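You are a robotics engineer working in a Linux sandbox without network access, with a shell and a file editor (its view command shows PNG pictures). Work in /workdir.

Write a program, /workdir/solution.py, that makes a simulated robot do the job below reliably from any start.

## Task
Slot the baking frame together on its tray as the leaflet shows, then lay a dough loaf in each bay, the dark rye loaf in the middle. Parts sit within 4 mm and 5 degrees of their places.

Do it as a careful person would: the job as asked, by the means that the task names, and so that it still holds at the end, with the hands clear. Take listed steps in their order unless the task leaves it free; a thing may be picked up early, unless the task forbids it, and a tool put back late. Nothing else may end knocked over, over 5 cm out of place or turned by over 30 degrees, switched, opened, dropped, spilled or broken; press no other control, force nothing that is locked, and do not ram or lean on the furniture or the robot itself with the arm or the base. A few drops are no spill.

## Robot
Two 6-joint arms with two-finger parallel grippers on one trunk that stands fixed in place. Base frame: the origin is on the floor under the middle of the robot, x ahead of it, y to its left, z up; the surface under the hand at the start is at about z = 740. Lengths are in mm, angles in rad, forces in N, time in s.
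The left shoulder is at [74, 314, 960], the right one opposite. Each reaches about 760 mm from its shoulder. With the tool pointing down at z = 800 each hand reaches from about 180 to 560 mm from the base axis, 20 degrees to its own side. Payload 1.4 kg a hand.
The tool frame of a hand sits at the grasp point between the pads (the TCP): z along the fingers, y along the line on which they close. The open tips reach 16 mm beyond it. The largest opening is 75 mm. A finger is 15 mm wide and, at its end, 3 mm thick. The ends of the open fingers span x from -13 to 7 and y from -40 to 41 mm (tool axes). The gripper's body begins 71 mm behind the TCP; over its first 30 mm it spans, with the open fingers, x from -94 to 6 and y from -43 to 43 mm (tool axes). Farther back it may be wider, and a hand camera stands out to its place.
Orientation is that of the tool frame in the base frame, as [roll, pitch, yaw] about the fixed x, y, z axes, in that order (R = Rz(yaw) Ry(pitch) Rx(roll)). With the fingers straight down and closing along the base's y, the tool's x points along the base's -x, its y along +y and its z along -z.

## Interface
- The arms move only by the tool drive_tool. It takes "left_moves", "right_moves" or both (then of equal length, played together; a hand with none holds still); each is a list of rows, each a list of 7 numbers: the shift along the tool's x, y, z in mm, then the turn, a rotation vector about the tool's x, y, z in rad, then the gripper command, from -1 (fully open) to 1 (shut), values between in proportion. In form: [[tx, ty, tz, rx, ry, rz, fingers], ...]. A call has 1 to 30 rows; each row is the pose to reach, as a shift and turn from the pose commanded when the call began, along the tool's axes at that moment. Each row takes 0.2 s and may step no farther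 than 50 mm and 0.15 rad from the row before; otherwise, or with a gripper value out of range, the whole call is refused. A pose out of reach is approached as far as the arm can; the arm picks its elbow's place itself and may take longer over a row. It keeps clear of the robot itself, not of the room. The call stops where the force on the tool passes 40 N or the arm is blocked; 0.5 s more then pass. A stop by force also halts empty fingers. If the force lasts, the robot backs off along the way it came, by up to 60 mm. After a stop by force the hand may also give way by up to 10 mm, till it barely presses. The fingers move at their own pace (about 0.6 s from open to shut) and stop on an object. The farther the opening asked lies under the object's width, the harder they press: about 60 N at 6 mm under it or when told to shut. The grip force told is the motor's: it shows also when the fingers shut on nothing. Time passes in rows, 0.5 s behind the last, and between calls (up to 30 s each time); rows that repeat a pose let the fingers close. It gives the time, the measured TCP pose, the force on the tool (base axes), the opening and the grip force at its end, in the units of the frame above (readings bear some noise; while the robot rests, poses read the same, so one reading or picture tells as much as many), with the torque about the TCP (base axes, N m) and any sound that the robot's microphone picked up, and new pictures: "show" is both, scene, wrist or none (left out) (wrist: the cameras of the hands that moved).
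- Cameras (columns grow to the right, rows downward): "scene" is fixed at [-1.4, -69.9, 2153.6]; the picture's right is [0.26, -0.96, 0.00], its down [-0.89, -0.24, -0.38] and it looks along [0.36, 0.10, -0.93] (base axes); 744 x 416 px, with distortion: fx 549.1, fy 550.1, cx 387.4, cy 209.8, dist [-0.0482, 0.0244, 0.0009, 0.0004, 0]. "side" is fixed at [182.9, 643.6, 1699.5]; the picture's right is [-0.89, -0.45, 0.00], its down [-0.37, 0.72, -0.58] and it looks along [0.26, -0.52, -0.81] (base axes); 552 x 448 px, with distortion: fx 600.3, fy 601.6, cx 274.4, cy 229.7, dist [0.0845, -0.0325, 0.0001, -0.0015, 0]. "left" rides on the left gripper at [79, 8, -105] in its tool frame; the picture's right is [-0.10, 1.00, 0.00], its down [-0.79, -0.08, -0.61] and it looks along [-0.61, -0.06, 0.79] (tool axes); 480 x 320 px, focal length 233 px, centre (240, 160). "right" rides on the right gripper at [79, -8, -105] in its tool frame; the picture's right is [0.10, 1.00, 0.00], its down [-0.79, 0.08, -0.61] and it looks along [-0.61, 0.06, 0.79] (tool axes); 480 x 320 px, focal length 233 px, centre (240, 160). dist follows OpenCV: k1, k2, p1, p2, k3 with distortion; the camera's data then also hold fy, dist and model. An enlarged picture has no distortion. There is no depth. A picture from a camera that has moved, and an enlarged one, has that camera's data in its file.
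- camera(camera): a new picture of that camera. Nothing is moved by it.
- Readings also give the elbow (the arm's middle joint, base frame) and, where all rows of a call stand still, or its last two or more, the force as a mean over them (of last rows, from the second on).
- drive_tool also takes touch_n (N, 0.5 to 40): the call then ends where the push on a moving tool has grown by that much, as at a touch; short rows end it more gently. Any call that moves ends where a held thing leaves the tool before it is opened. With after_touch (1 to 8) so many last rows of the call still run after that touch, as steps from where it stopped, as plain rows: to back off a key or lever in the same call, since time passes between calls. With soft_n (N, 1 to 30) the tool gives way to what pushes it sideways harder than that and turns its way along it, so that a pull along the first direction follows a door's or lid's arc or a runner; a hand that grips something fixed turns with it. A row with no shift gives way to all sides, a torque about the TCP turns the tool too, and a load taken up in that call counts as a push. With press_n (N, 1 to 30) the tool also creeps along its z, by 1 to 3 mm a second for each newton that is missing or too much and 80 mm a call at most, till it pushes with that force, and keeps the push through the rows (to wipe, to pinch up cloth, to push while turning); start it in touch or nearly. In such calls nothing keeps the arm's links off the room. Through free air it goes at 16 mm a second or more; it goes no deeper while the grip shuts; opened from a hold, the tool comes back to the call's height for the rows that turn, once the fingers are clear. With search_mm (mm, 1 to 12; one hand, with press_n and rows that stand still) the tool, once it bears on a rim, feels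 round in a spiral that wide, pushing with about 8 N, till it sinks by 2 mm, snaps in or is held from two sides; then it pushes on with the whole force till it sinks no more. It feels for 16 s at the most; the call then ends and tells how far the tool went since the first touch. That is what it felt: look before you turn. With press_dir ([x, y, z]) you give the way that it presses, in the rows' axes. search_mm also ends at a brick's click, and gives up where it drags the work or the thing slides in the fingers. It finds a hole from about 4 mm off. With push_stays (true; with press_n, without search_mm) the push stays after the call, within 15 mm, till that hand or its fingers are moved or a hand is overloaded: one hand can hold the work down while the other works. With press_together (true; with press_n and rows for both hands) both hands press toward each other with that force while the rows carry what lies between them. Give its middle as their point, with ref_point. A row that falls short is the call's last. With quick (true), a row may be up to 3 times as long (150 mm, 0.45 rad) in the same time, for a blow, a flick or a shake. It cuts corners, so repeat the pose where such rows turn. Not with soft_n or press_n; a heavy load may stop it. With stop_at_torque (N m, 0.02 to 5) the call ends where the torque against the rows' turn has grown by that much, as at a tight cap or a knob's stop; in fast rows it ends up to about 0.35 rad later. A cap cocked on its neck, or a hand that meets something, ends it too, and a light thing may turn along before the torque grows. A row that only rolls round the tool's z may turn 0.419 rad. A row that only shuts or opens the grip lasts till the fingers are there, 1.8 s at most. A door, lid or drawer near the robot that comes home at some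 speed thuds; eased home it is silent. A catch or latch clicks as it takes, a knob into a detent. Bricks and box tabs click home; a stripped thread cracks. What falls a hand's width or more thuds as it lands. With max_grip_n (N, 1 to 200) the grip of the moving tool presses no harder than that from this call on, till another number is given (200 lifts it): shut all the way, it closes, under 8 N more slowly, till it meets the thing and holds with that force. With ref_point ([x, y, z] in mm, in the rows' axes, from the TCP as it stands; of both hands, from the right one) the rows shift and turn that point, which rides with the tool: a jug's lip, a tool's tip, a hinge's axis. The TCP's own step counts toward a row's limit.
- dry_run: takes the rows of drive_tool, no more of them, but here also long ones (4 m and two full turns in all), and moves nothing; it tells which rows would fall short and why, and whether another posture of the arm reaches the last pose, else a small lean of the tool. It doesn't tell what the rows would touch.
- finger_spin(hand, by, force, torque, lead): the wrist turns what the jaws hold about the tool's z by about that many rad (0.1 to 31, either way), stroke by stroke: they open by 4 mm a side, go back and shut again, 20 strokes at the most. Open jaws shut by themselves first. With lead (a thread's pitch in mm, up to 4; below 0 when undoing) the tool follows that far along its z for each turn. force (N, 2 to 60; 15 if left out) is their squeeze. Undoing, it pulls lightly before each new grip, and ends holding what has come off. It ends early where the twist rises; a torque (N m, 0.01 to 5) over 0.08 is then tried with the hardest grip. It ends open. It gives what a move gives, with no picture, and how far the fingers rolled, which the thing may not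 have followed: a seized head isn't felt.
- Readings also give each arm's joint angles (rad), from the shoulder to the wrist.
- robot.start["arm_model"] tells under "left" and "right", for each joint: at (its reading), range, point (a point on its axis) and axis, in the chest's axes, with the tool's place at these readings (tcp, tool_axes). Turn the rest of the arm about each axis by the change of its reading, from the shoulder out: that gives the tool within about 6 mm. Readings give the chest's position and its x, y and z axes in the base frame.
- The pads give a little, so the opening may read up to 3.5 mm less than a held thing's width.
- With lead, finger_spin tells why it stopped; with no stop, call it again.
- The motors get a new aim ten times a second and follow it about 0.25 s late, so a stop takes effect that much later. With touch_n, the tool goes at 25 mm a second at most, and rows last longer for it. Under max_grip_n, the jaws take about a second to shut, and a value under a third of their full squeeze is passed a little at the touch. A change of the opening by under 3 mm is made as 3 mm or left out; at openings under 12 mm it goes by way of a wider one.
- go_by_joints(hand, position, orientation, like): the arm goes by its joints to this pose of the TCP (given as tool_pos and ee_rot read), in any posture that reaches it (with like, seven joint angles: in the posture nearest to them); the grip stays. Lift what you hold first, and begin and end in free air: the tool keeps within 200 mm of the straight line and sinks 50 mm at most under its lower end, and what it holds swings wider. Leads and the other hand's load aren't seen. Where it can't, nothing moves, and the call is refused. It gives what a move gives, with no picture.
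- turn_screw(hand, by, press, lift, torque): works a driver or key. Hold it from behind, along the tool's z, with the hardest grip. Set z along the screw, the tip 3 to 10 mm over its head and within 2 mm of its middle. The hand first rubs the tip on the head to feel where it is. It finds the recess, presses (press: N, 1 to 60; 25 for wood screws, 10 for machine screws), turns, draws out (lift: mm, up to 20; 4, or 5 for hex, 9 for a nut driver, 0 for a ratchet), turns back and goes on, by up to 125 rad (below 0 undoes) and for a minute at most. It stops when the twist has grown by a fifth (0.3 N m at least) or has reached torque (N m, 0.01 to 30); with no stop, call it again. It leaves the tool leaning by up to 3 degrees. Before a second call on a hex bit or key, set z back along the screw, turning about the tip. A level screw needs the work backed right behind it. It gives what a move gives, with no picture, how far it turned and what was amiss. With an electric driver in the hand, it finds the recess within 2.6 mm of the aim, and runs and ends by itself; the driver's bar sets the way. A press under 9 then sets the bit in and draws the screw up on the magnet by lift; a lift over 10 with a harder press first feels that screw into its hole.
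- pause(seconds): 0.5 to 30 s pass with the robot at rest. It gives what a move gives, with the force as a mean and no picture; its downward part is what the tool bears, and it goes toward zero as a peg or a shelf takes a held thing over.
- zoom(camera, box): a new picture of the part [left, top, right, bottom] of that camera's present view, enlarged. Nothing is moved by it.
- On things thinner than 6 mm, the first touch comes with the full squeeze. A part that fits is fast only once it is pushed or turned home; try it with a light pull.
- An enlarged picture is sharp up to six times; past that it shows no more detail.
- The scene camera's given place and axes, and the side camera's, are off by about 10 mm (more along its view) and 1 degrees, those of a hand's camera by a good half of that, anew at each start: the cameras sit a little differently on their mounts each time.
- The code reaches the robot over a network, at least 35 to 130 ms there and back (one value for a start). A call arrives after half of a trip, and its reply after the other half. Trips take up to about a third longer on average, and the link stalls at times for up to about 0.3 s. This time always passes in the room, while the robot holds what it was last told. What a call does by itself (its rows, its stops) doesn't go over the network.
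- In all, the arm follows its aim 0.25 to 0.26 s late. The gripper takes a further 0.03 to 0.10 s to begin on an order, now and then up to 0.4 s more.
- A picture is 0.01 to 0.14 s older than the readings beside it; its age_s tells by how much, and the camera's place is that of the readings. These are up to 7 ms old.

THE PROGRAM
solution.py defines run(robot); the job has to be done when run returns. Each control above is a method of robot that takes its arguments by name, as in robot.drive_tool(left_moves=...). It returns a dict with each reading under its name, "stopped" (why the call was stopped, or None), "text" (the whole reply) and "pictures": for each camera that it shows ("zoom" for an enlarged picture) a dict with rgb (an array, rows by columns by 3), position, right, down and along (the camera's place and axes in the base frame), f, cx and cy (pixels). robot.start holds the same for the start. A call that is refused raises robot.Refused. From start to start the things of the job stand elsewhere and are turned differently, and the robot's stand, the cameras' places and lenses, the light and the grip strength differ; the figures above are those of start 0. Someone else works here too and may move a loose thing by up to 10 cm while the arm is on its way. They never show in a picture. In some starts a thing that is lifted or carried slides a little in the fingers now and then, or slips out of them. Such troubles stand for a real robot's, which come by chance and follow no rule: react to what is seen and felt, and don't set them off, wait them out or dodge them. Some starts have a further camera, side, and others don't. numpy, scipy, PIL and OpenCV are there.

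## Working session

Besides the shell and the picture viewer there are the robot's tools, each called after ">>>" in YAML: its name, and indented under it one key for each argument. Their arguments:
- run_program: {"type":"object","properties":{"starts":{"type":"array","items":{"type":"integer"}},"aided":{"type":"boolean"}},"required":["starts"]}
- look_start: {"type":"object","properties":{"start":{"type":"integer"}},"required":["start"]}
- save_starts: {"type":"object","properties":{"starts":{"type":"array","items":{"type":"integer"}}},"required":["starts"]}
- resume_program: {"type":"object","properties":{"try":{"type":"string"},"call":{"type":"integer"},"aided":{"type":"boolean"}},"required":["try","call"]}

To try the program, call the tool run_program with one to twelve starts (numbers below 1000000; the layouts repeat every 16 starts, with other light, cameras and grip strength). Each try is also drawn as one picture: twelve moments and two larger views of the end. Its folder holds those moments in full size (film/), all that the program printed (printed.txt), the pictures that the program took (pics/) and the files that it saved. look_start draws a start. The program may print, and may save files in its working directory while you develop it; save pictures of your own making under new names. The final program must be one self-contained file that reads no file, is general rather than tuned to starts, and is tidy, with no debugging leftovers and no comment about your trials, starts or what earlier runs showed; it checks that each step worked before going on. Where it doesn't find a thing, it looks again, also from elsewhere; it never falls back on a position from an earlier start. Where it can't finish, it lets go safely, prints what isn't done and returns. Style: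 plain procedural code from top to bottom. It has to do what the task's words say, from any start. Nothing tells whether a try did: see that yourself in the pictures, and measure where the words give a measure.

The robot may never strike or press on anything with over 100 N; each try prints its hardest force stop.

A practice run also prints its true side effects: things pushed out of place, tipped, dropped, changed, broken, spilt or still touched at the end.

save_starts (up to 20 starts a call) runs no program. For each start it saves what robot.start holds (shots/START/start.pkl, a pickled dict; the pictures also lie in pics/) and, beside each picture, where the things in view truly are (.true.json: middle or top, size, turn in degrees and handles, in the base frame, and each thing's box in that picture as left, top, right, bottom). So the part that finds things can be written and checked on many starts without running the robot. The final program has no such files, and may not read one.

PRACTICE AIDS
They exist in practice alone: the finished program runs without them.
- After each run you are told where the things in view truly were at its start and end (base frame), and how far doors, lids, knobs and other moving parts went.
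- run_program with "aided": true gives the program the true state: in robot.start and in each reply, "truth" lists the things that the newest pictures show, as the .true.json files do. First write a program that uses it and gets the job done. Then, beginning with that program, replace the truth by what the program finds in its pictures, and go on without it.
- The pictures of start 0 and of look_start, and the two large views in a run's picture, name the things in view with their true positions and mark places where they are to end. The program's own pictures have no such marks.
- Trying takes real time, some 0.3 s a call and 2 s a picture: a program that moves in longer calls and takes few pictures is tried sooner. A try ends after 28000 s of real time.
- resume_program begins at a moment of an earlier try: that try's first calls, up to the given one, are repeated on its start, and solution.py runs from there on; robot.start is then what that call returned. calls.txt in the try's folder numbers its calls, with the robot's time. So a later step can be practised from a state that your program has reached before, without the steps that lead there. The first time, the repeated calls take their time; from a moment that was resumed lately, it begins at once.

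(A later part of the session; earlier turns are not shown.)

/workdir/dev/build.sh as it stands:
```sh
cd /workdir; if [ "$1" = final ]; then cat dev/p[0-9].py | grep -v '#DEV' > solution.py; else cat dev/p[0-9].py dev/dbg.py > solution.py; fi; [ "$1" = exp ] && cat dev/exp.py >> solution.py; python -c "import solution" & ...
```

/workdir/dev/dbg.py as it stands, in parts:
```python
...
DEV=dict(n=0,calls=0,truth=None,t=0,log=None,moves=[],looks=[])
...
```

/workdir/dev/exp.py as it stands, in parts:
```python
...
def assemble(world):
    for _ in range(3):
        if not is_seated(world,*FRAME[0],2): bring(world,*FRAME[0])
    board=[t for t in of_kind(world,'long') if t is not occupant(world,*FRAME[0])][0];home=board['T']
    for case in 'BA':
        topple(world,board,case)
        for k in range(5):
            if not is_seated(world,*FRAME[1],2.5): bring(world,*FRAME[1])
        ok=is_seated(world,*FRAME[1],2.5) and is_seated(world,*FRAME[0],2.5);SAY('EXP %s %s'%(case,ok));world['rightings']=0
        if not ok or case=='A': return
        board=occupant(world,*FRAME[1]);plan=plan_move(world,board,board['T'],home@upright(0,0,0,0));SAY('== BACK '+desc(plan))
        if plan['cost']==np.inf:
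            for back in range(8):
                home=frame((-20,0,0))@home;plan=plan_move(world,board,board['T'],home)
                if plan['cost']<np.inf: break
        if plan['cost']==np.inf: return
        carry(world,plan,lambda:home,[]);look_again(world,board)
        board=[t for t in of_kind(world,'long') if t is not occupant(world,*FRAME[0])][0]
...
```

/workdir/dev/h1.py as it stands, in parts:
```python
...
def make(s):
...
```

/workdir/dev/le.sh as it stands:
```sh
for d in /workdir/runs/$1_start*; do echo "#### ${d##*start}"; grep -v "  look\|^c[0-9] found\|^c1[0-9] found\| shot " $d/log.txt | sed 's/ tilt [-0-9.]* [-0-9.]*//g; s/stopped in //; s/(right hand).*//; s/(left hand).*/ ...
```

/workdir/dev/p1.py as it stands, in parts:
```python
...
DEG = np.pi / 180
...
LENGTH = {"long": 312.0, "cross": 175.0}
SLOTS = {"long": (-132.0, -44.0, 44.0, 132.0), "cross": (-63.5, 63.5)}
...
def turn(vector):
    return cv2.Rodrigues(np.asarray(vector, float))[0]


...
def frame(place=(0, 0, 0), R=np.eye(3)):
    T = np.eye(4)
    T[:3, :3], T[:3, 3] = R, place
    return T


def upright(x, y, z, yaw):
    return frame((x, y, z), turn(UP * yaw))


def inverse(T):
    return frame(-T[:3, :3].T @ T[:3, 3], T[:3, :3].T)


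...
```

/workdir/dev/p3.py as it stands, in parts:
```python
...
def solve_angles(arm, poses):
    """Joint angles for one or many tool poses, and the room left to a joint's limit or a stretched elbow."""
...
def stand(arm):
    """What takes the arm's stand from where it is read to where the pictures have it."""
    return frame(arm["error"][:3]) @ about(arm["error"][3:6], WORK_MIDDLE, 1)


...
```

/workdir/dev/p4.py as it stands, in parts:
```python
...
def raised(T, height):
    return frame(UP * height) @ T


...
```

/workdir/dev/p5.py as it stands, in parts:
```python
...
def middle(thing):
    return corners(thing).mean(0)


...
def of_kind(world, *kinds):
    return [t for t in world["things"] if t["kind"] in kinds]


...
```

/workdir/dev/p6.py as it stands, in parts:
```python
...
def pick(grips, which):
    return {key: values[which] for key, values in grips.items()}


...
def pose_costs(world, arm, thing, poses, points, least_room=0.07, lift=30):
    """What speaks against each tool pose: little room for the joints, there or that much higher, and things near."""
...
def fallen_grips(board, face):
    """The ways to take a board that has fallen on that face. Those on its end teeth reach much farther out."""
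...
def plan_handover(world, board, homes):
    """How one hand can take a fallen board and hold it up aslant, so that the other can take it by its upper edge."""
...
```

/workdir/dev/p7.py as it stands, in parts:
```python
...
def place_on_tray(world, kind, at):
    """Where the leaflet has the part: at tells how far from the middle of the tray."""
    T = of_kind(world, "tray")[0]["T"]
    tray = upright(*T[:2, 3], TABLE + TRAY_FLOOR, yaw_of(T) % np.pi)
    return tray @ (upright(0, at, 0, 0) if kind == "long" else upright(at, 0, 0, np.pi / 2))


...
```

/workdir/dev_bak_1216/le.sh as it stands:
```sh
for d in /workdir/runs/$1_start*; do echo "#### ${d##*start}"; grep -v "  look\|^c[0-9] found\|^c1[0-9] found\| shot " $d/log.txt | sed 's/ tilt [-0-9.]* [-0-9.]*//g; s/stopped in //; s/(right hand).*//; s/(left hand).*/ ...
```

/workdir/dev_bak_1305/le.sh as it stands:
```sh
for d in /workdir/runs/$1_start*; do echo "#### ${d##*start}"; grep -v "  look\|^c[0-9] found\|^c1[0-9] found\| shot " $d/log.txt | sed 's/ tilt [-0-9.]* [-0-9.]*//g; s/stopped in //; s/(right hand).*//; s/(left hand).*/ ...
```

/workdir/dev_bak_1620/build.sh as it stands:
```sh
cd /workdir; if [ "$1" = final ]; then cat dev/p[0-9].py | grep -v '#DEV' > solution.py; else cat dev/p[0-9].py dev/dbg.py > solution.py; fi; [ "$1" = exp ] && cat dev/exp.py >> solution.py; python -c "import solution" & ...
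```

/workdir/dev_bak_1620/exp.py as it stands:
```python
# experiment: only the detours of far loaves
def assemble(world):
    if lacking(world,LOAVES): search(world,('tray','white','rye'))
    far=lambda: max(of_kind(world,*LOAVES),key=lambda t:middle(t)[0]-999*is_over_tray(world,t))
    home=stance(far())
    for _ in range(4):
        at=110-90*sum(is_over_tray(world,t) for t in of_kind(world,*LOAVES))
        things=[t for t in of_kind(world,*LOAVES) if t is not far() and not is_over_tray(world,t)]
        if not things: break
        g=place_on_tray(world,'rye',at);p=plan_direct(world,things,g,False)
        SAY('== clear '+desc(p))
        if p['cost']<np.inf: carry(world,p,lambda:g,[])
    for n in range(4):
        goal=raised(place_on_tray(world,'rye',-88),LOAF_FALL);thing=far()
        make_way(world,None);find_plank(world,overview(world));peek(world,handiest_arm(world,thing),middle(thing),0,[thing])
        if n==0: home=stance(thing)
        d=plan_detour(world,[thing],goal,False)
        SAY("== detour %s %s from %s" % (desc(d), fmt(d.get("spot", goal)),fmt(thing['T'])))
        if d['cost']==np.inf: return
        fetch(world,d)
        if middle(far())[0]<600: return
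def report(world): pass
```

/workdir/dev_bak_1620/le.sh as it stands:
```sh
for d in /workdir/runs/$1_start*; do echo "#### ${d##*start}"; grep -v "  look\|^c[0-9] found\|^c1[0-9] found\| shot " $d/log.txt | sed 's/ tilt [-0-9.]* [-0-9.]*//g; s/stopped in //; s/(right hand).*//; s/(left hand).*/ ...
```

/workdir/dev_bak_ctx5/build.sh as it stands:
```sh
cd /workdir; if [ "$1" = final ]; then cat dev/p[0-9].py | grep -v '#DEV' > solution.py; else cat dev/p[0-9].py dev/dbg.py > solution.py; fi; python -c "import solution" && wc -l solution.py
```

>>> run_program:
  starts: [143,1014,1011,162,172,174,169]
  aided: true

```text
start 143: the program ran to its end; ended at 567 s after 284 calls; force stops 0; side effects: none; picture: runs/067_start143/film.png
truly, at the start (base frame, mm): frame baking tray middle [430.0, -109.0, 748.0], turned 73.0 degrees; long frame side middle [597.0, -112.0, 767.0], turned -90.0 degrees; long frame side middle [649.0, -72.0, 767.0], turned -94.0 degrees; frame cross board middle [508.0, 132.0, 767.0], turned 3.0 degrees; frame cross board middle [495.0, 188.0, 767.0], turned -9.0 degrees; frame cross board middle [511.0, 250.0, 767.0], turned -7.0 degrees; frame cross board middle [512.0, 322.0, 767.0], turned 7.0 degrees; rye dough loaf middle [314.0, -384.0, 759.0], turned -92.0 degrees; white dough loaf middle [577.0, -395.0, 771.0], turned 114.0 degrees; white dough loaf middle [691.0, -371.0, 759.0], turned 166.0 degrees; floured loaf board middle [508.0, -417.0, 746.0], turned -82.0 degrees
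truly, at the end (base frame, mm): frame baking tray middle [430.0, -109.0, 748.0], turned 73.0 degrees; long frame side middle [490.0, -127.0, 771.0], turned -107.0 degrees; long frame side middle [369.0, -93.0, 771.0], turned 73.0 degrees; frame cross board middle [508.0, 132.0, 767.0], turned 3.0 degrees; frame cross board middle [495.0, 188.0, 767.0], turned -9.0 degrees; frame cross board middle [511.0, 250.0, 767.0], turned -7.0 degrees; frame cross board middle [512.0, 322.0, 767.0], turned 7.0 degrees; rye dough loaf middle [314.0, -384.0, 759.0], turned -92.0 degrees; white dough loaf middle [577.0, -395.0, 771.0], turned 114.0 degrees; white dough loaf middle [691.0, -371.0, 759.0], turned 166.0 degrees; floured loaf board middle [508.0, -417.0, 746.0], turned -82.0 degrees
Not in place: the cross board -132 mm from the tray's middle; the cross board -44 mm from the tray's middle; the cross board +44 mm from the tray's middle; the cross board +132 mm from the tray's middle; the white loaf +88 mm from the tray's middle; the rye loaf +0 mm from the tray's middle; the white loaf -88 mm from the tray's middle.
calls 284 real 694

start 1014: the program crashed; ended at 420 s after 209 calls; force stops 0; side effects: none; picture: runs/067_start1014/film.png
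truly, at the start (base frame, mm): frame baking tray middle [464.0, -71.0, 748.0], turned -90.0 degrees; long frame side middle [609.0, -122.0, 767.0], turned -92.0 degrees; long frame side middle [647.0, -77.0, 767.0], turned -91.0 degrees; frame cross board middle [428.0, 139.0, 767.0], turned 1.0 degrees; frame cross board middle [537.0, 195.0, 767.0], turned 1.0 degrees; frame cross board middle [544.0, 252.0, 767.0], turned 5.0 degrees; frame cross board middle [533.0, 313.0, 767.0], turned 13.0 degrees; rye dough loaf middle [354.0, -498.0, 771.0], turned 105.0 degrees; white dough loaf middle [469.0, -428.0, 771.0], turned -77.0 degrees; white dough loaf middle [635.0, -387.0, 759.0], turned -76.0 degrees; floured loaf board middle [469.0, -428.0, 746.0], turned -72.0 degrees
truly, at the end (base frame, mm): frame baking tray middle [463.0, -71.0, 748.0], turned -90.0 degrees; long frame side middle [527.0, -71.0, 771.0], turned -90.0 degrees; long frame side middle [601.0, -76.0, 746.0], turned -90.0 degrees; frame cross board middle [428.0, 139.0, 767.0], turned 1.0 degrees; frame cross board middle [537.0, 195.0, 767.0], turned 1.0 degrees; frame cross board middle [544.0, 252.0, 767.0], turned 5.0 degrees; frame cross board middle [533.0, 313.0, 767.0], turned 13.0 degrees; rye dough loaf middle [354.0, -498.0, 771.0], turned 105.0 degrees; white dough loaf middle [469.0, -428.0, 771.0], turned -77.0 degrees; white dough loaf middle [635.0, -387.0, 759.0], turned -76.0 degrees; floured loaf board middle [469.0, -428.0, 746.0], turned -72.0 degrees
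calls 209 real 563
Traceback (most recent call last):
  File "solution.py", line 2472, in run
    try: _run(Spy(robot))
         ~~~~^^^^^^^^^^^^
  File "solution.py", line 2410, in run
    assemble(world)
    ~~~~~~~~^^^^^^^
  File "solution.py", line 2494, in assemble
    topple(world,board,case)
    ~~~~~~^^^^^^^^^^^^^^^^^^
  File "solution.py", line 2480, in topple
    arm,g=min(ways_to_take(world,board,board['T'],grips_for(board,False)),key=lambda w:w[1]['cost'][0]);plan=dict(pick(g,0),arm=arm,thing=board,end=np.eye(4));SAY('== TOPPLE '+case+desc(plan)+fmt(board['T']));make_way(world,arm)
          ~~~^^^^^^^^^^^^^^^^^^^^^^^^^^^^^^^^^^^^^^^^^^^^^^^^^^^^^^^^^^^^^^^^^^^^^^^^^^^^^^^^^^^^^^^^^^
ValueError: min() iterable argument is empty

start 1011: the program ran to its end; ended at 658 s after 344 calls; force stops 0; side effects: none; picture: runs/067_start1011/film.png
truly, at the start (base frame, mm): frame baking tray middle [378.0, -137.0, 748.0], turned -82.0 degrees; long frame side middle [543.0, -104.0, 767.0], turned -87.0 degrees; long frame side middle [610.0, -64.0, 767.0], turned -82.0 degrees; frame cross board middle [481.0, 87.0, 767.0], turned 6.0 degrees; frame cross board middle [409.0, 145.0, 767.0], turned 4.0 degrees; frame cross board middle [413.0, 195.0, 767.0], turned 5.0 degrees; frame cross board middle [522.0, 265.0, 767.0], turned -22.0 degrees; rye dough loaf middle [297.0, -505.0, 767.0], turned 124.0 degrees; white dough loaf middle [416.0, -407.0, 771.0], turned 71.0 degrees; white dough loaf middle [594.0, -387.0, 768.0], turned -34.0 degrees; floured loaf board middle [446.0, -435.0, 746.0], turned -84.0 degrees
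truly, at the end (base frame, mm): frame baking tray middle [378.0, -137.0, 748.0], turned -82.0 degrees; long frame side middle [441.0, -129.0, 771.0], turned -82.0 degrees; long frame side middle [317.0, -146.0, 750.0], turned -82.0 degrees; frame cross board middle [506.0, 90.0, 767.0], turned 7.0 degrees; frame cross board middle [409.0, 145.0, 767.0], turned 4.0 degrees; frame cross board middle [413.0, 195.0, 767.0], turned 5.0 degrees; frame cross board middle [522.0, 265.0, 767.0], turned -22.0 degrees; rye dough loaf middle [297.0, -505.0, 767.0], turned 124.0 degrees; white dough loaf middle [416.0, -407.0, 771.0], turned 71.0 degrees; white dough loaf middle [594.0, -387.0, 768.0], turned -34.0 degrees; floured loaf board middle [446.0, -435.0, 746.0], turned -84.0 degrees
Not in place: the long side +64 mm from the tray's middle; the cross board -132 mm from the tray's middle; the cross board -44 mm from the tray's middle; the cross board +44 mm from the tray's middle; the cross board +132 mm from the tray's middle; the white loaf +88 mm from the tray's middle; the rye loaf +0 mm from the tray's middle; the white loaf -88 mm from the tray's middle.
calls 344 real 755

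start 162: the program ran to its end; ended at 230 s after 110 calls; force stops 0; side effects: none; picture: runs/067_start162/film.png
truly, at the start (base frame, mm): frame baking tray middle [434.0, 6.0, 748.0], turned -87.0 degrees; long frame side middle [586.0, -40.0, 767.0], turned -96.0 degrees; long frame side middle [665.0, -44.0, 767.0], turned -77.0 degrees; frame cross board middle [525.0, 231.0, 767.0], turned -11.0 degrees; frame cross board middle [493.0, 283.0, 767.0], turned 6.0 degrees; frame cross board middle [489.0, 346.0, 767.0], turned -7.0 degrees; frame cross board middle [490.0, 427.0, 767.0], turned -22.0 degrees; rye dough loaf middle [411.0, -290.0, 771.0], turned 58.0 degrees; white dough loaf middle [530.0, -312.0, 771.0], turned -92.0 degrees; white dough loaf middle [712.0, -313.0, 759.0], turned 133.0 degrees; floured loaf board middle [530.0, -312.0, 746.0], turned -87.0 degrees
truly, at the end (base frame, mm): frame baking tray middle [434.0, 6.0, 748.0], turned -87.0 degrees; long frame side middle [497.0, 9.0, 771.0], turned -87.0 degrees; long frame side middle [698.0, -36.0, 746.0], turned -79.0 degrees; frame cross board middle [525.0, 231.0, 767.0], turned -11.0 degrees; frame cross board middle [493.0, 283.0, 767.0], turned 6.0 degrees; frame cross board middle [489.0, 346.0, 767.0], turned -7.0 degrees; frame cross board middle [490.0, 427.0, 767.0], turned -22.0 degrees; rye dough loaf middle [411.0, -290.0, 771.0], turned 58.0 degrees; white dough loaf middle [530.0, -312.0, 771.0], turned -92.0 degrees; white dough loaf middle [712.0, -313.0, 759.0], turned 133.0 degrees
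Not in place: the long side +64 mm from the tray's middle; the cross board -132 mm from the tray's middle; the cross board -44 mm from the tray's middle; the cross board +44 mm from the tray's middle; the cross board +132 mm from the tray's middle; the white loaf +88 mm from the tray's middle; the rye loaf +0 mm from the tray's middle; the white loaf -88 mm from the tray's middle.
calls 110 real 353

start 172: the program ran to its end; ended at 676 s after 325 calls; force stops 0; side effects: none; picture: runs/067_start172/film.png
truly, at the start (base frame, mm): frame baking tray middle [478.0, -84.0, 748.0], turned -97.0 degrees; long frame side middle [646.0, -115.0, 767.0], turned -95.0 degrees; long frame side middle [690.0, -92.0, 767.0], turned -90.0 degrees; frame cross board middle [544.0, 129.0, 767.0], turned -2.0 degrees; frame cross board middle [565.0, 177.0, 767.0], turned 2.0 degrees; frame cross board middle [604.0, 248.0, 767.0], turned -5.0 degrees; frame cross board middle [513.0, 339.0, 767.0], turned 25.0 degrees; rye dough loaf middle [392.0, -478.0, 765.0], turned -80.0 degrees; white dough loaf middle [456.0, -342.0, 771.0], turned -77.0 degrees; white dough loaf middle [694.0, -362.0, 767.0], turned -107.0 degrees; floured loaf board middle [541.0, -398.0, 746.0], turned -84.0 degrees
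truly, at the end (base frame, mm): frame baking tray middle [478.0, -84.0, 748.0], turned -97.0 degrees; long frame side middle [414.0, -79.0, 771.0], turned 84.0 degrees; long frame side middle [596.0, -96.0, 755.0], turned 83.0 degrees; frame cross board middle [544.0, 129.0, 767.0], turned -2.0 degrees; frame cross board middle [565.0, 177.0, 767.0], turned 2.0 degrees; frame cross board middle [604.0, 248.0, 767.0], turned -5.0 degrees; frame cross board middle [513.0, 339.0, 767.0], turned 25.0 degrees; rye dough loaf middle [392.0, -478.0, 765.0], turned -80.0 degrees; white dough loaf middle [456.0, -342.0, 771.0], turned -77.0 degrees; white dough loaf middle [694.0, -362.0, 767.0], turned -107.0 degrees; floured loaf board middle [541.0, -398.0, 746.0], turned -84.0 degrees
Not in place: the long side -64 mm from the tray's middle; the cross board -132 mm from the tray's middle; the cross board -44 mm from the tray's middle; the cross board +44 mm from the tray's middle; the cross board +132 mm from the tray's middle; the white loaf +88 mm from the tray's middle; the rye loaf +0 mm from the tray's middle; the white loaf -88 mm from the tray's middle.
calls 325 real 822

start 174: the program ran to its end; ended at 732 s after 368 calls; force stops 0; side effects: none; picture: runs/067_start174/film.png
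truly, at the start (base frame, mm): frame baking tray middle [424.0, 68.0, 748.0], turned -82.0 degrees; long frame side middle [594.0, 77.0, 767.0], turned -93.0 degrees; long frame side middle [671.0, 54.0, 767.0], turned -81.0 degrees; frame cross board middle [577.0, 282.0, 767.0], turned 1.0 degrees; frame cross board middle [543.0, 340.0, 767.0], turned -8.0 degrees; frame cross board middle [463.0, 396.0, 767.0], turned -1.0 degrees; frame cross board middle [518.0, 471.0, 767.0], turned 10.0 degrees; rye dough loaf middle [369.0, -354.0, 771.0], turned 107.0 degrees; white dough loaf middle [454.0, -293.0, 771.0], turned -96.0 degrees; white dough loaf middle [615.0, -287.0, 766.0], turned -131.0 degrees; floured loaf board middle [454.0, -293.0, 746.0], turned -91.0 degrees
truly, at the end (base frame, mm): frame baking tray middle [424.0, 68.0, 748.0], turned -82.0 degrees; long frame side middle [486.0, 78.0, 771.0], turned -82.0 degrees; long frame side middle [362.0, 60.0, 771.0], turned 98.0 degrees; frame cross board middle [577.0, 282.0, 767.0], turned 1.0 degrees; frame cross board middle [543.0, 340.0, 767.0], turned -8.0 degrees; frame cross board middle [463.0, 396.0, 767.0], turned -1.0 degrees; frame cross board middle [518.0, 471.0, 767.0], turned 10.0 degrees; rye dough loaf middle [369.0, -354.0, 771.0], turned 107.0 degrees; white dough loaf middle [454.0, -293.0, 771.0], turned -96.0 degrees; white dough loaf middle [615.0, -287.0, 766.0], turned -131.0 degrees; floured loaf board middle [454.0, -293.0, 746.0], turned -91.0 degrees
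Not in place: the cross board -132 mm from the tray's middle; the cross board -44 mm from the tray's middle; the cross board +44 mm from the tray's middle; the cross board +132 mm from the tray's middle; the white loaf +88 mm from the tray's middle; the rye loaf +0 mm from the tray's middle; the white loaf -88 mm from the tray's middle.
calls 368 real 851

start 169: the program ran to its end; ended at 258 s after 121 calls; force stops 0; side effects: none; picture: runs/067_start169/film.png
truly, at the start (base frame, mm): frame baking tray middle [492.0, 57.0, 748.0], turned -101.0 degrees; long frame side middle [659.0, 72.0, 767.0], turned -90.0 degrees; long frame side middle [704.0, 70.0, 767.0], turned -92.0 degrees; frame cross board middle [480.0, 270.0, 767.0], turned 0.0 degrees; frame cross board middle [557.0, 329.0, 767.0], turned -13.0 degrees; frame cross board middle [550.0, 382.0, 767.0], turned 3.0 degrees; frame cross board middle [470.0, 432.0, 767.0], turned 9.0 degrees; rye dough loaf middle [433.0, -232.0, 771.0], turned -126.0 degrees; white dough loaf middle [661.0, -195.0, 771.0], turned 7.0 degrees; white dough loaf middle [680.0, -320.0, 771.0], turned 17.0 degrees; floured loaf board middle [558.0, -260.0, 746.0], turned -98.0 degrees
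truly, at the end (base frame, mm): frame baking tray middle [492.0, 57.0, 748.0], turned -101.0 degrees; long frame side middle [553.0, 45.0, 771.0], turned -101.0 degrees; long frame side middle [728.0, 68.0, 746.0], turned -86.0 degrees; frame cross board middle [480.0, 270.0, 767.0], turned 0.0 degrees; frame cross board middle [557.0, 329.0, 767.0], turned -13.0 degrees; frame cross board middle [550.0, 382.0, 767.0], turned 3.0 degrees; frame cross board middle [470.0, 432.0, 767.0], turned 9.0 degrees; rye dough loaf middle [433.0, -232.0, 771.0], turned -126.0 degrees; white dough loaf middle [661.0, -195.0, 771.0], turned 7.0 degrees; white dough loaf middle [680.0, -320.0, 771.0], turned 17.0 degrees
Not in place: the long side +64 mm from the tray's middle; the cross board -132 mm from the tray's middle; the cross board -44 mm from the tray's middle; the cross board +44 mm from the tray's middle; the cross board +132 mm from the tray's middle; the white loaf +88 mm from the tray's middle; the rye loaf +0 mm from the tray's middle; the white loaf -88 mm from the tray's middle.
calls 121 real 378
```

```bash
cd /workdir; sh dev/le.sh 067 'TOPPLE\|stand\|BACK\|EXP\|###' 520 | sed 's/z7[0-9][0-9] miss [^;]*;//g'
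```

```text
#### 1011
== 64 TOPPLE BR6(u-0 t-0 l24)(610.3 -69.6 740.0) y96.8;found long 0.9 0.9 (606.0 -65.7 745.5) y91.4;examined long 779/815 (605.9 -65.5 746.1) y91.4;now (439.3 -133.5 744.0) y97.2 (605.9 -65.5 746.1) y91.4
== 85 stand up long left9 span 18 (340.0 -90.0 859.0) y0.0;gm 25.0;took span 18 False w25.2;SEARCH
== 110 stand up long right9 span 18 (340.0 0.0 859.0) y157.5;gm 1.3;took span 18 True w16.7;takeover 1.0;L1(u20 t16);gm 0.9;set aside 3.7 (313.8 -149.1 744.0) y97.2;in hand [-0.2 -0.1 -11.3 | -0.3 1.9 -0.0] w11.6 f54.1;SEARCH;EXP B True
== 169 BACK X;gm 12.5;SEARCH;examined long 678/708 (314.7 -148.4 744.4) y96.8
== 198 TOPPLE AR0(u-0 t-0)(314.7 -148.4 744.0) y96.8;gm 0.7;found long 0.8 0.9 (342.6 -146.2 746.0) y97.3;examined long 802/824 (342.5 -146.0 750.3) y97.2;now (439.5 -133.9 744.0) y97.1 (342.5 -146.0 750.3) y97.2
== 228 stand up long right3 span 55 (340.0 0.0 859.0) y0.0;gm 11.6;took span 55 False w67.7;SEARCH
== 251 stand up long left3 span 55 (340.0 0.0 859.0) y135.0;gm 11.9;took span 55 False w67.7;SEARCH
== 275 stand up long right7 span 55 (340.0 0.0 859.0) y0.0;gm 11.4;took span 55 False w67.7;SEARCH
== 299 stand up long right8 span 55 (340.0 0.0 859.0) y-22.5;gm 11.9;took span 55 False w67.7;SEARCH
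== 320 stand up long right8 span 55 (340.0 0.0 859.0) y45.0;gm 11.2;took span 55 False w67.7;SEARCH;EXP A False;FINAL l(-0.5 0.2 -0.1) l(inf inf inf) c(inf inf inf) c(inf inf inf) c(inf inf inf) c(inf inf inf) w(inf inf inf) r(inf inf inf) w(inf inf inf);
#### 1014
== 84 TOPPLE BR8(u-0 t-8 l30)(650.3 -97.8 740.0) y87.8;found long 0.9 0.9 (646.4 -104.2 746.1) y96.1;examined long 699/717 (646.9 -103.2 744.8) y96.1;now (529.7 -89.4 744.0) y89.0 (646.9 -103.2 744.8) y96.1
== 106 stand up long right11 span 18 (340.0 0.0 859.0) y180.0;gm 1.4;took span 18 True w16.8;takeover 0.9;L1(u-0 t16);gm 1.6;set aside 5.7 (402.9 -87.5 744.0) y89.0;in hand [2.0 0.2 -13.2 | -0.0 0.5 -0.2] w11.3 f53.2;SEARCH;EXP B True
== 161 BACK X;gm 1.6;in hand [-0.5 -0.4 -3.7 | 0.0 1.9 0.3] w11.7 f53.4;SEARCH;lost long 0.4 136/351;found long 0.9 0.9 (634.2 -95.7 744.7) y89.5;examined long 739/754 (631.0 -95.7 745.2) y89.5;
#### 143
== 71 TOPPLE BR6(u-20 t-16 l18)(656.7 -85.4 740.0) y85.2;found long 0.8 0.9 (656.3 -84.2 746.3) y84.6;examined long 700/711 (656.8 -85.1 745.1) y84.5;now (496.9 -137.5 744.0) y71.9 (656.8 -85.1 745.1) y84.5
== 94 stand up long right9 span 18 (340.0 0.0 859.0) y157.5;gm 1.2;took span 18 True w16.7;takeover 0.6;L1(u-0 t16);gm 1.6;set aside 5.3 (376.1 -98.3 744.0) y71.9;in hand [0.3 0.2 -4.8 | -0.1 -0.4 -0.3] w11.8 f51.1;SEARCH;EXP B True
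== 149 BACK X;gm 1.5;in hand [-5.1 0.5 -8.8 | 0.0 0.5 0.2] w11.8 f51.2;left at [3.4 1.4 0.0 | 0.0 0.0 -0.0];examined long 623/647 (595.9 -81.7 739.5) y85.2
== 191 TOPPLE AR2(u-20 t-24)(595.8 -81.7 740.0) y85.2;gm 1.9;found long 0.8 0.9 (637.3 -82.2 751.0) y86.1;examined long 756/769 (637.0 -83.6 745.3) y86.2;now (497.0 -137.5 744.0) y71.9 (637.0 -83.6 745.3) y86.2
== 226 stand up long left8 span 18 (340.0 0.0 859.0) y135.0;gm 1.2;took span 18 True w16.7;takeover 0.3;R0(u-20 t-0);gm 1.0;set aside 7.9 (376.2 -98.3 744.0) y-108.0;in hand [-4.8 0.3 3.3 | -0.3 2.6 0.2] w11.8 f51.0;SEARCH;EXP A True;FINAL l(0.9 -0.2 0.1) l(-2.2 -1.0 -0.1) c(inf inf inf) c(inf inf inf) c(inf inf inf) c(inf inf inf) w(inf inf inf) r(inf inf inf) w(inf inf inf);
#### 162
== 87 TOPPLE BR12(u-20 t-0 l36)(661.4 -32.4 740.0) y103.0;found long 0.9 0.9 (667.2 -30.3 746.6) y101.7;examined long 796/814 (666.3 -29.9 745.8) y101.8;now (491.7 19.7 744.0) y93.2 (666.3 -29.9 745.8) y101.8;EXP B False;FINAL l(0.0 0.0 -0.1) l(inf inf inf) c(inf inf inf) c(inf inf inf) c(inf inf inf) c(inf inf inf) w(inf inf inf) r(inf inf inf) w(inf inf inf);
#### 169
== 96 TOPPLE BL21(u-20 t-8 l-42)(696.9 86.2 740.0) y88.4;found long 0.8 0.8 (696.2 79.9 748.2) y93.7;examined long 656/680 (694.0 81.8 746.1) y94.8;now (546.0 58.3 744.0) y79.4 (694.0 81.8 746.1) y94.8;EXP B False;FINAL l(-1.0 1.2 -0.1) l(inf inf inf) c(inf inf inf) c(inf inf inf) c(inf inf inf) c(inf inf inf) w(inf inf inf) r(inf inf inf) w(inf inf inf);
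#### 172
== 89 TOPPLE BR9(u-0 t-0 l36)(679.6 -105.6 740.0) y89.5;found long 0.8 0.9 (683.8 -106.8 746.0) y92.4;examined long 726/745 (683.4 -107.2 745.7) y92.4;now (530.9 -103.1 744.0) y83.2 (683.4 -107.2 745.7) y92.4
== 112 stand up long right13 span 18 (340.0 90.0 859.0) y180.0;gm 1.4;took span 18 True w16.7;takeover 1.0;L1(u20 t16);gm 1.9;set aside 6.5 (404.3 -87.7 744.0) y83.0;in hand [4.7 -0.0 -8.2 | 0.1 -4.8 -0.0] w11.6 f54.2;SEARCH;EXP B True
== 169 BACK X;gm 2.4;in hand [-2.1 0.5 -7.3 | 0.0 -0.4 0.1] w11.6 f53.2;left at [2.4 -9.4 -6.8 | 0.0 1.1 -5.5];examined long 603/641 (586.9 -104.6 739.6) y-95.6
== 217 TOPPLE AR3(u-20 t-16 l6)(586.8 -104.5 740.0) y-95.6;gm 1.7;lost long 0.3 104/363;found long 0.9 0.9 (527.9 -96.4 742.2) y83.3;found long 0.8 0.8 (615.9 -106.3 748.5) y83.1;examined long 730/776 (525.5 -102.4 749.2) y83.1;examined long 705/729 (610.7 -111.4 744.8) y82.9;now (525.8 -102.5 749.5) y83.1 (610.7 -111.4 744.8) y82.9
== 263 stand up long left4 span 55 (400.0 -90.0 859.0) y180.0;gm 1.5;took span 55 True w54.4;takeover 0.0;R0(u-0 t-0);gm 1.6;set aside 4.7 (403.6 -87.3 744.0) y-97.2;in hand [1.5 0.5 3.1 | -0.5 -2.7 0.4] w11.6 f53.7;SEARCH;EXP A False;FINAL l(inf inf inf) l(-1.5 0.1 0.5) c(inf inf inf) c(inf inf inf) c(inf inf inf) c(inf inf inf) w(inf inf inf) r(inf inf inf) w(inf inf inf);
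#### 174
== 67 TOPPLE BL10(u-20 t-24 l-24)(673.1 70.2 740.0) y99.1;found long 0.8 0.8 (669.6 76.2 745.9) y91.9;examined long 685/710 (669.5 75.9 746.2) y92.0;now (487.8 93.2 744.0) y98.7 (669.5 75.9 746.2) y92.0
== 90 stand up long left10 span 18 (340.0 0.0 859.0) y0.0;gm 1.3;took span 18 True w16.8;takeover 0.0;R0(u-0 t-0);gm 1.2;set aside 4.3 (480.0 -140.0 740.0) y0.0;in hand [1.6 -0.1 -1.4 | 0.1 -0.1 0.3] w11.6 f54.1;SEARCH
== 144 long 63.5 R5(u-0 t8);gm 1.7;in hand [-0.7 -0.0 -0.8 | 0.0 0.5 0.1] w11.6 f53.9;left at [1.0 0.0 -0.0 | 0.0 -0.0 0.0];EXP B True
== 188 BACK X;gm 0.9;in hand [-2.6 0.0 -1.5 | -0.3 -0.4 0.0] w11.6 f53.8;left at [2.1 0.8 0.0 | 0.0 0.0 -0.0];examined long 669/676 (592.0 72.1 740.0) y99.1
== 233 TOPPLE AL5(u20 t32 l6)(591.7 72.0 740.0) y99.1;gm 0.9;found long 0.8 0.9 (627.2 76.7 745.9) y96.7;examined long 788/790 (626.5 77.3 745.3) y96.8;now (488.0 93.4 744.0) y98.7 (626.5 77.3 745.3) y96.8
== 263 stand up long left6 span 55 (400.0 -90.0 859.0) y180.0;gm 1.4;took span 55 True w54.5;takeover 0.0;R0(u-0 t-0);gm 1.6;set aside 3.8 (480.0 -140.0 740.0) y180.0;in hand [0.6 0.3 -1.4 | -0.1 0.0 0.4] w11.6 f54.0;SEARCH
== 323 long 63.5 R5(u-0 t8);gm 1.2;in hand [0.4 0.1 -0.0 | 0.0 -0.3 0.2] w11.6 f54.2;left at [0.4 -0.9 -0.0 | 0.0 -0.0 0.0];EXP A True;FINAL l(0.8 0.4 -0.2) l(1.2 -0.6 -0.1) c(inf inf inf) c(inf inf inf) c(inf inf inf) c(inf inf inf) w(inf inf inf) r(inf inf inf) w(inf inf inf);
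```

```bash
cd /workdir; grep -n "def floor_at" -A22 dev/p*.py | cut -d- -f3-; grep -n "TRAY_\|RIM" dev/p1.py; grep -h "examined long" runs/064_start143/log.txt | tail -2; for d in runs/0[3-6]*_start162; do echo $d; grep -h "examined long" $d/log.txt | tail -1; done; ls runs/*start1014; grep -n "def gripper_blocks" -A22 dev/p1.py; grep -n "HAND_CAMERA =" -A3 dev/p*.py
```

```text
dev/p5.py:196:def floor_at(world, points):
    """The height of the table, the tray's floor or the plank under these points."""
    flat = np.asarray(points) * (1, 1, 0) + UP * (TABLE + 1)
    supports = [(t, TRAY_FLOOR) for t in of_kind(world, "tray")] + [(t, PLANK_SIZE[2]) for t in world["planks"]]
    return flat[..., 2] - 1 + sum(height * (distance_to(t, flat) < 0) for t, height in supports)


def height_over_floor(world, points):
    return (points[:, 2] - floor_at(world, points)).min()


def is_over_tray(world, thing):
    return floor_at(world, middle(thing)) == TABLE + TRAY_FLOOR


def set_level(world, thing):
    """Puts a board that was seen all but flat on the table or the tray exactly on it, and a loaf on the tray too."""
    floor, T = floor_at(world, middle(thing)), thing["T"]
    if is_loaf(thing):
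        near = is_over_tray(world, thing) and abs(middle(thing)[2] - LOAF_SIZE[2] / 2 - floor) < 9
    else:
        near = thing["kind"] != "tray" and abs(corners(thing)[::2, 2] - floor).max() < 8
    thing["level"] = bool(near) and not thing["parent"] and not thing["overturned"]
18:TRAY_SIZE = (334.0, 197.0, 16.0)
19:TRAY_FLOOR = 4.0
23:FRAME_TOP = TABLE + TRAY_FLOOR + HEIGHT
147:    a, b, h = TRAY_SIZE[0] / 2, TRAY_SIZE[1] / 2, TRAY_SIZE[2]
152:    blocks = [box((3 - a, a - 3), (3 - b, b - 3), (2, TRAY_FLOOR - 1))]
157:                size=np.array(TRAY_SIZE), trust=0.6, rough=0.7, showing=0.5)
c138 examined long 666/688 (690.5 -96.3 745.1) yaw 84.90 tilt -0.1 57.3
runs/032_start162
c129 examined long 745/821 (670.0 -30.6 746.8) yaw 98.70 tilt -0.0 57.3
runs/067_start162
c109 examined long 796/814 (666.3 -29.9 745.8) yaw 101.86 tilt -0.0 57.3
runs/043_start1014:
calls.txt
film.png
printed.txt
solution.py

runs/044_start1014:
calls.txt
film
film.png
l008.jpg
l011.jpg
l014.jpg
l016.jpg
l018.jpg
l021.jpg
l026.jpg
l028.jpg
l030.jpg
l032.jpg
l035.jpg
l040.jpg
l042.jpg
l045.jpg
l053.jpg
l059.jpg
l070.jpg
l076.jpg
l081.jpg
l083.jpg
l086.jpg
l095.jpg
l100.jpg
l109.jpg
l114.jpg
l118.jpg
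l120.jpg
l123.jpg
l132.jpg
l136.jpg
l141.jpg
l146.jpg
l151.jpg
l157.jpg
l162.jpg
l164.jpg
l168.jpg
l174.jpg
l180.jpg
l188.jpg
l193.jpg
l199.jpg
l203.jpg
l205.jpg
l207.jpg
l214.jpg
l219.jpg
l227.jpg
l235.jpg
l240.jpg
l246.jpg
l250.jpg
l252.jpg
l255.jpg
l263.jpg
l269.jpg
l275.jpg
l280.jpg
l286.jpg
l290.jpg
l292.jpg
l295.jpg
l307.jpg
l317.jpg
l327.jpg
l333.jpg
l343.jpg
l349.jpg
l356.jpg
l358.jpg
l360.jpg
l367.jpg
l373.jpg
l379.jpg
l386.jpg
l390.jpg
l392.jpg
l394.jpg
l401.jpg
l406.jpg
l411.jpg
l418.jpg
l427.jpg
l432.jpg
l434.jpg
l438.jpg
l448.jpg
l452.jpg
l459.jpg
l463.jpg
l465.jpg
l469.jpg
l476.jpg
l482.jpg
l493.jpg
l500.jpg
l510.jpg
l516.jpg
log.pkl
log.txt
pics
printed.txt
solution.py

runs/045_start1014:
calls.txt
film
film.png
printed.txt
solution.py

runs/065_start1014:
calls.txt
film
film.png
l008.jpg
l011.jpg
l014.jpg
l016.jpg
l018.jpg
l021.jpg
l026.jpg
l028.jpg
l030.jpg
l032.jpg
l035.jpg
l040.jpg
l042.jpg
l046.jpg
l054.jpg
l062.jpg
l070.jpg
l079.jpg
l085.jpg
log.pkl
log.txt
pics
printed.txt
solution.py

runs/066_start1014:
calls.txt
film
film.png
l008.jpg
l011.jpg
l014.jpg
l016.jpg
l018.jpg
l021.jpg
l026.jpg
l028.jpg
l030.jpg
l032.jpg
l035.jpg
l040.jpg
l042.jpg
l045.jpg
l051.jpg
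l059.jpg
l068.jpg
l072.jpg
l077.jpg
l083.jpg
l085.jpg
l102.jpg
l104.jpg
l108.jpg
l110.jpg
l112.jpg
l121.jpg
l126.jpg
l128.jpg
l130.jpg
l160.jpg
l162.jpg
l171.jpg
l173.jpg
l177.jpg
l179.jpg
l182.jpg
l192.jpg
l197.jpg
l199.jpg
l201.jpg
l230.jpg
l232.jpg
l241.jpg
l243.jpg
l247.jpg
l249.jpg
l251.jpg
l261.jpg
l265.jpg
l267.jpg
l269.jpg
l282.jpg
l286.jpg
l293.jpg
l307.jpg
l309.jpg
l318.jpg
l320.jpg
l324.jpg
l326.jpg
l329.jpg
l339.jpg
l344.jpg
l367.jpg
l369.jpg
l378.jpg
l380.jpg
l385.jpg
l387.jpg
l390.jpg
l400.jpg
l406.jpg
l408.jpg
l410.jpg
l439.jpg
l441.jpg
log.pkl
log.txt
pics
printed.txt
s116.jpg
s134.jpg
s187.jpg
s205.jpg
s255.jpg
s274.jpg
s334.jpg
s350.jpg
s394.jpg
s415.jpg
solution.py

runs/067_start1014:
calls.txt
film
film.png
l008.jpg
l011.jpg
l014.jpg
l016.jpg
l018.jpg
l021.jpg
l026.jpg
l028.jpg
l030.jpg
l032.jpg
l035.jpg
l040.jpg
l042.jpg
l045.jpg
l054.jpg
l060.jpg
l069.jpg
l078.jpg
l084.jpg
l086.jpg
l104.jpg
l106.jpg
l110.jpg
l112.jpg
l115.jpg
l124.jpg
l129.jpg
l131.jpg
l133.jpg
l145.jpg
l149.jpg
l155.jpg
l165.jpg
l167.jpg
l169.jpg
l177.jpg
l181.jpg
l188.jpg
l202.jpg
l204.jpg
log.pkl
log.txt
pics
printed.txt
s119.jpg
s137.jpg
solution.py
209:def gripper_blocks(width):
210-    """Nine blocks that enclose the fingers and the palm, and one for the motor, in the tool's axes."""
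211-    sections = [(16, -8, 2.5), (-12, -27, 7.5), (-27, -37, 14), (-50, -55, 23), (-71, -92, 26)]
212-    fingers = [[(6 if front else back, side * (width / 2 + thick * outer), z)
213-                for front in (0, 1) for outer in (0, 1) for z, back, thick in pair]
214-               for side in (-1, 1) for pair in zip(sections, sections[1:])]
215-    return np.array(fingers + [box((-94, 7), (-48, 48), (-101, -63)), box((-80, -8), (-36, 36), (-200, -101))])
216-
217-
218-SHAPES = {"long": board_shape("long"), "cross": board_shape("cross"), "tray": tray_shape(), "plank": plank_shape(),
219-          "white": loaf_shape("white"), "rye": loaf_shape("rye")}
220-HAND_CAMERA = box((62, 96), (-24, 24), (-124, -90))
dev/p1.py:220:HAND_CAMERA = box((62, 96), (-24, 24), (-124, -90))
```

```bash
cd /workdir; sh dev/build.sh; cat > /tmp/h5.py <<'E'
import sys;sys.path.insert(0,'/workdir/dev')
from h1 import *
def case(s,x,y,yaw):
    w=make(s);near,far=sorted(of_kind(w,'long'),key=lambda t:t['T'][0,3])
    places=sorted((place_on_tray(w,'long',y) for y in SLOTS['cross']),key=lambda T:T[0,3]);near['T']=places[1]
    far['T']=upright(x,y,746,yaw*DEG)@frame(R=turn((np.pi/2,0,0)))
    face=-np.sign(far['T'][2,1]);g=fallen_grips(far,face);k=g['span']<20;g=pick(g,k)
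    print('case',s,middle(far).round(),'plan',plan_handover(w,far,places[:1])['cost'])
    for arm in w['arms']:
        poses=far['T']@g['take'];read=inverse(stand(arm))@poses
        r0=solve_angles(arm,read)[1];r1=solve_angles(arm,raised(read,30))[1]
        c=pose_costs(w,arm,far,poses,g['points'])
        ok=np.flatnonzero(r0>-0.05)
        print(' ',arm['hand'],' '.join('(%.0f,%.0f t%.0f r%.2f/%.2f c%.0f)'%(*poses[i][:2,3],np.degrees(np.arccos(-poses[i][2,2])),r0[i],r1[i],c[i]) for i in ok))
if __name__=='__main__':
  case(2,666.3,-29.9,101.8);case(2,670,-30.6,98.7);case(15,690.5,-96.3,84.9);case(9,694,81.8,94.8);case(6,690,-100,96)
E
python /tmp/h5.py; grep -n "def solve_angles" -A32 dev/p3.py | cut -d- -f2-
```

```text
2477 solution.py
case 2 [693. -24. 746.] plan 10.000725572042752
  left (670,121 t41 r0.05/0.03 cinf) (669,121 t45 r0.15/0.15 c1) (668,121 t49 r0.23/0.23 c2)
  right (729,-167 t49 r0.01/0.01 cinf)
case 2 [697. -26. 746.] plan 11.759249682899693
  left (681,120 t45 r0.10/0.09 c3) (680,120 t49 r0.19/0.19 c3)
  right (725,-171 t49 r0.06/0.06 cinf)
case 15 [718. -99. 746.] plan 11.483156873848452
  left 
  right (712,-246 t41 r-0.02/-0.04 cinf) (711,-246 t45 r0.13/0.12 c2) (710,-246 t49 r0.21/0.21 c2)
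case 9 [721.  84. 746.] plan 21.152633118104315
  left (715,231 t45 r0.08/0.07 c11) (714,231 t49 r0.18/0.18 c11)
  right 
case 6 [717. -97. 746.] plan inf
  left 
  right (738,-243 t49 r0.03/0.03 cinf)
68:def solve_angles(arm, poses):
    """Joint angles for one or many tool poses, and the room left to a joint's limit or a stretched elbow."""
    T = inverse(arm["chest"]) @ poses
    base, shoulder, elbow, wrist, knuckle, roll = arm["points"]
    centre = apply(inverse(arm["square_tool"]), (roll[0], roll[1], knuckle[2]))
    W = T[..., :3, :3] @ centre + T[..., :3, 3] - base
    swing = np.arctan2(W[..., 1], W[..., 0])
    ahead = np.stack([np.cos(swing), np.sin(swing), 0 * swing], -1)
    aside = np.cross(UP, ahead)
    x, y, z = (T[..., :3, k] for k in range(3))
    pitch = np.arctan2(-np.sum(z * ahead, -1), -z[..., 2])
    sway = np.arcsin(np.clip(np.sum(z * aside, -1), -1, 1))
    spin = np.arctan2(-np.sum(x * aside, -1), np.sum(y * aside, -1))
    drop = wrist[2] - knuckle[2]
    out = np.hypot(W[..., 0], W[..., 1]) + drop * np.sin(pitch) - (shoulder - base)[0]
    high = W[..., 2] + drop * np.cos(pitch) - (shoulder - base)[2]
    upper, fore = np.linalg.norm(elbow - shoulder), np.linalg.norm(wrist - elbow)
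    stretch = (out ** 2 + high ** 2 - upper ** 2 - fore ** 2) / (2 * upper * fore)
    bend = np.arccos(np.clip(stretch, -1, 1))
    lift = np.arctan2(out, high) - np.arctan2(fore * np.sin(bend), upper + fore * np.cos(bend))
    fold = bend - np.arctan2(*(wrist - elbow)[[0, 2]])
    angles = np.stack([swing, lift, fold, pitch - lift - fold, sway, spin], -1)
    room = np.minimum(angles - arm["limits"][:, 0], arm["limits"][:, 1] - angles).min(-1)
    return angles, np.minimum(room, 0.5 * (bend - 0.3) - np.maximum(stretch - 1, 0))


def read_angles(arm, reply):
    """The joint readings, refined by the finer reading of the tool's place."""
    angles = (np.array(reply[arm["hand"] + "_joint angles"])[JOINTS] - SQUARE) * arm["signs"]
    T, points, axes = links(arm, angles)
    J = np.cross(axes, T[:3, 3] - points).T
    return angles + J.T @ np.linalg.solve(J @ J.T + 150.0 ** 2 * np.eye(3), reply[arm["hand"] + "_tool_pos"] - T[:3, 3])
```

```bash
cd /workdir; cat >> dev/exp.py <<'E'
_rb=right_boards
def right_boards(world):
    if any(abs(t['T'][2,2])<.55 for t in of_kind(world,*LENGTH)): pickle.dump({k:v for k,v in world.items() if k not in ('robot','cameras')},open('w%03d.pkl'%DEV['calls'],'wb'))
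    return _rb(world)
E
cp dev/exp.py dev/exp_topple.py; sed -i "s/for case in 'BA':/for case in 'B':/; s/if not ok or case=='A': return/return/" dev/exp.py; sh dev/build.sh exp
```

```text
2519 solution.py
```

>>> run_program:
  starts: [162,169]
  aided: true

```text
start 162: the program ran to its end; ended at 217 s after 98 calls; force stops 0; side effects: none; picture: runs/068_start162/film.png
truly, at the start (base frame, mm): frame baking tray middle [434.0, 6.0, 748.0], turned -87.0 degrees; long frame side middle [586.0, -40.0, 767.0], turned -96.0 degrees; long frame side middle [665.0, -44.0, 767.0], turned -77.0 degrees; frame cross board middle [525.0, 231.0, 767.0], turned -11.0 degrees; frame cross board middle [493.0, 283.0, 767.0], turned 6.0 degrees; frame cross board middle [489.0, 346.0, 767.0], turned -7.0 degrees; frame cross board middle [490.0, 427.0, 767.0], turned -22.0 degrees; rye dough loaf middle [411.0, -290.0, 771.0], turned 58.0 degrees; white dough loaf middle [530.0, -312.0, 771.0], turned -92.0 degrees; white dough loaf middle [712.0, -313.0, 759.0], turned 133.0 degrees; floured loaf board middle [530.0, -312.0, 746.0], turned -87.0 degrees
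truly, at the end (base frame, mm): frame baking tray middle [434.0, 6.0, 748.0], turned -87.0 degrees; long frame side middle [497.0, 10.0, 771.0], turned -87.0 degrees; long frame side middle [697.0, -36.0, 746.0], turned -79.0 degrees; frame cross board middle [525.0, 231.0, 767.0], turned -11.0 degrees; frame cross board middle [493.0, 283.0, 767.0], turned 6.0 degrees; frame cross board middle [489.0, 346.0, 767.0], turned -7.0 degrees; frame cross board middle [490.0, 427.0, 767.0], turned -22.0 degrees; rye dough loaf middle [411.0, -290.0, 771.0], turned 58.0 degrees; white dough loaf middle [530.0, -312.0, 771.0], turned -92.0 degrees; white dough loaf middle [712.0, -313.0, 759.0], turned 133.0 degrees
Not in place: the long side +64 mm from the tray's middle; the cross board -132 mm from the tray's middle; the cross board -44 mm from the tray's middle; the cross board +44 mm from the tray's middle; the cross board +132 mm from the tray's middle; the white loaf +88 mm from the tray's middle; the rye loaf +0 mm from the tray's middle; the white loaf -88 mm from the tray's middle.
calls 98 real 242

start 169: the program ran to its end; ended at 247 s after 116 calls; force stops 0; side effects: none; picture: runs/068_start169/film.png
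truly, at the start (base frame, mm): frame baking tray middle [492.0, 57.0, 748.0], turned -101.0 degrees; long frame side middle [659.0, 72.0, 767.0], turned -90.0 degrees; long frame side middle [704.0, 70.0, 767.0], turned -92.0 degrees; frame cross board middle [480.0, 270.0, 767.0], turned 0.0 degrees; frame cross board middle [557.0, 329.0, 767.0], turned -13.0 degrees; frame cross board middle [550.0, 382.0, 767.0], turned 3.0 degrees; frame cross board middle [470.0, 432.0, 767.0], turned 9.0 degrees; rye dough loaf middle [433.0, -232.0, 771.0], turned -126.0 degrees; white dough loaf middle [661.0, -195.0, 771.0], turned 7.0 degrees; white dough loaf middle [680.0, -320.0, 771.0], turned 17.0 degrees; floured loaf board middle [558.0, -260.0, 746.0], turned -98.0 degrees
truly, at the end (base frame, mm): frame baking tray middle [492.0, 57.0, 748.0], turned -101.0 degrees; long frame side middle [554.0, 45.0, 771.0], turned -101.0 degrees; long frame side middle [729.0, 68.0, 746.0], turned -85.0 degrees; frame cross board middle [480.0, 270.0, 767.0], turned 0.0 degrees; frame cross board middle [557.0, 329.0, 767.0], turned -13.0 degrees; frame cross board middle [550.0, 382.0, 767.0], turned 3.0 degrees; frame cross board middle [470.0, 432.0, 767.0], turned 9.0 degrees; rye dough loaf middle [433.0, -232.0, 771.0], turned -126.0 degrees; white dough loaf middle [661.0, -195.0, 771.0], turned 7.0 degrees; white dough loaf middle [680.0, -320.0, 771.0], turned 17.0 degrees
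Not in place: the long side +64 mm from the tray's middle; the cross board -132 mm from the tray's middle; the cross board -44 mm from the tray's middle; the cross board +44 mm from the tray's middle; the cross board +132 mm from the tray's middle; the white loaf +88 mm from the tray's middle; the rye loaf +0 mm from the tray's middle; the white loaf -88 mm from the tray's middle.
calls 116 real 267
```

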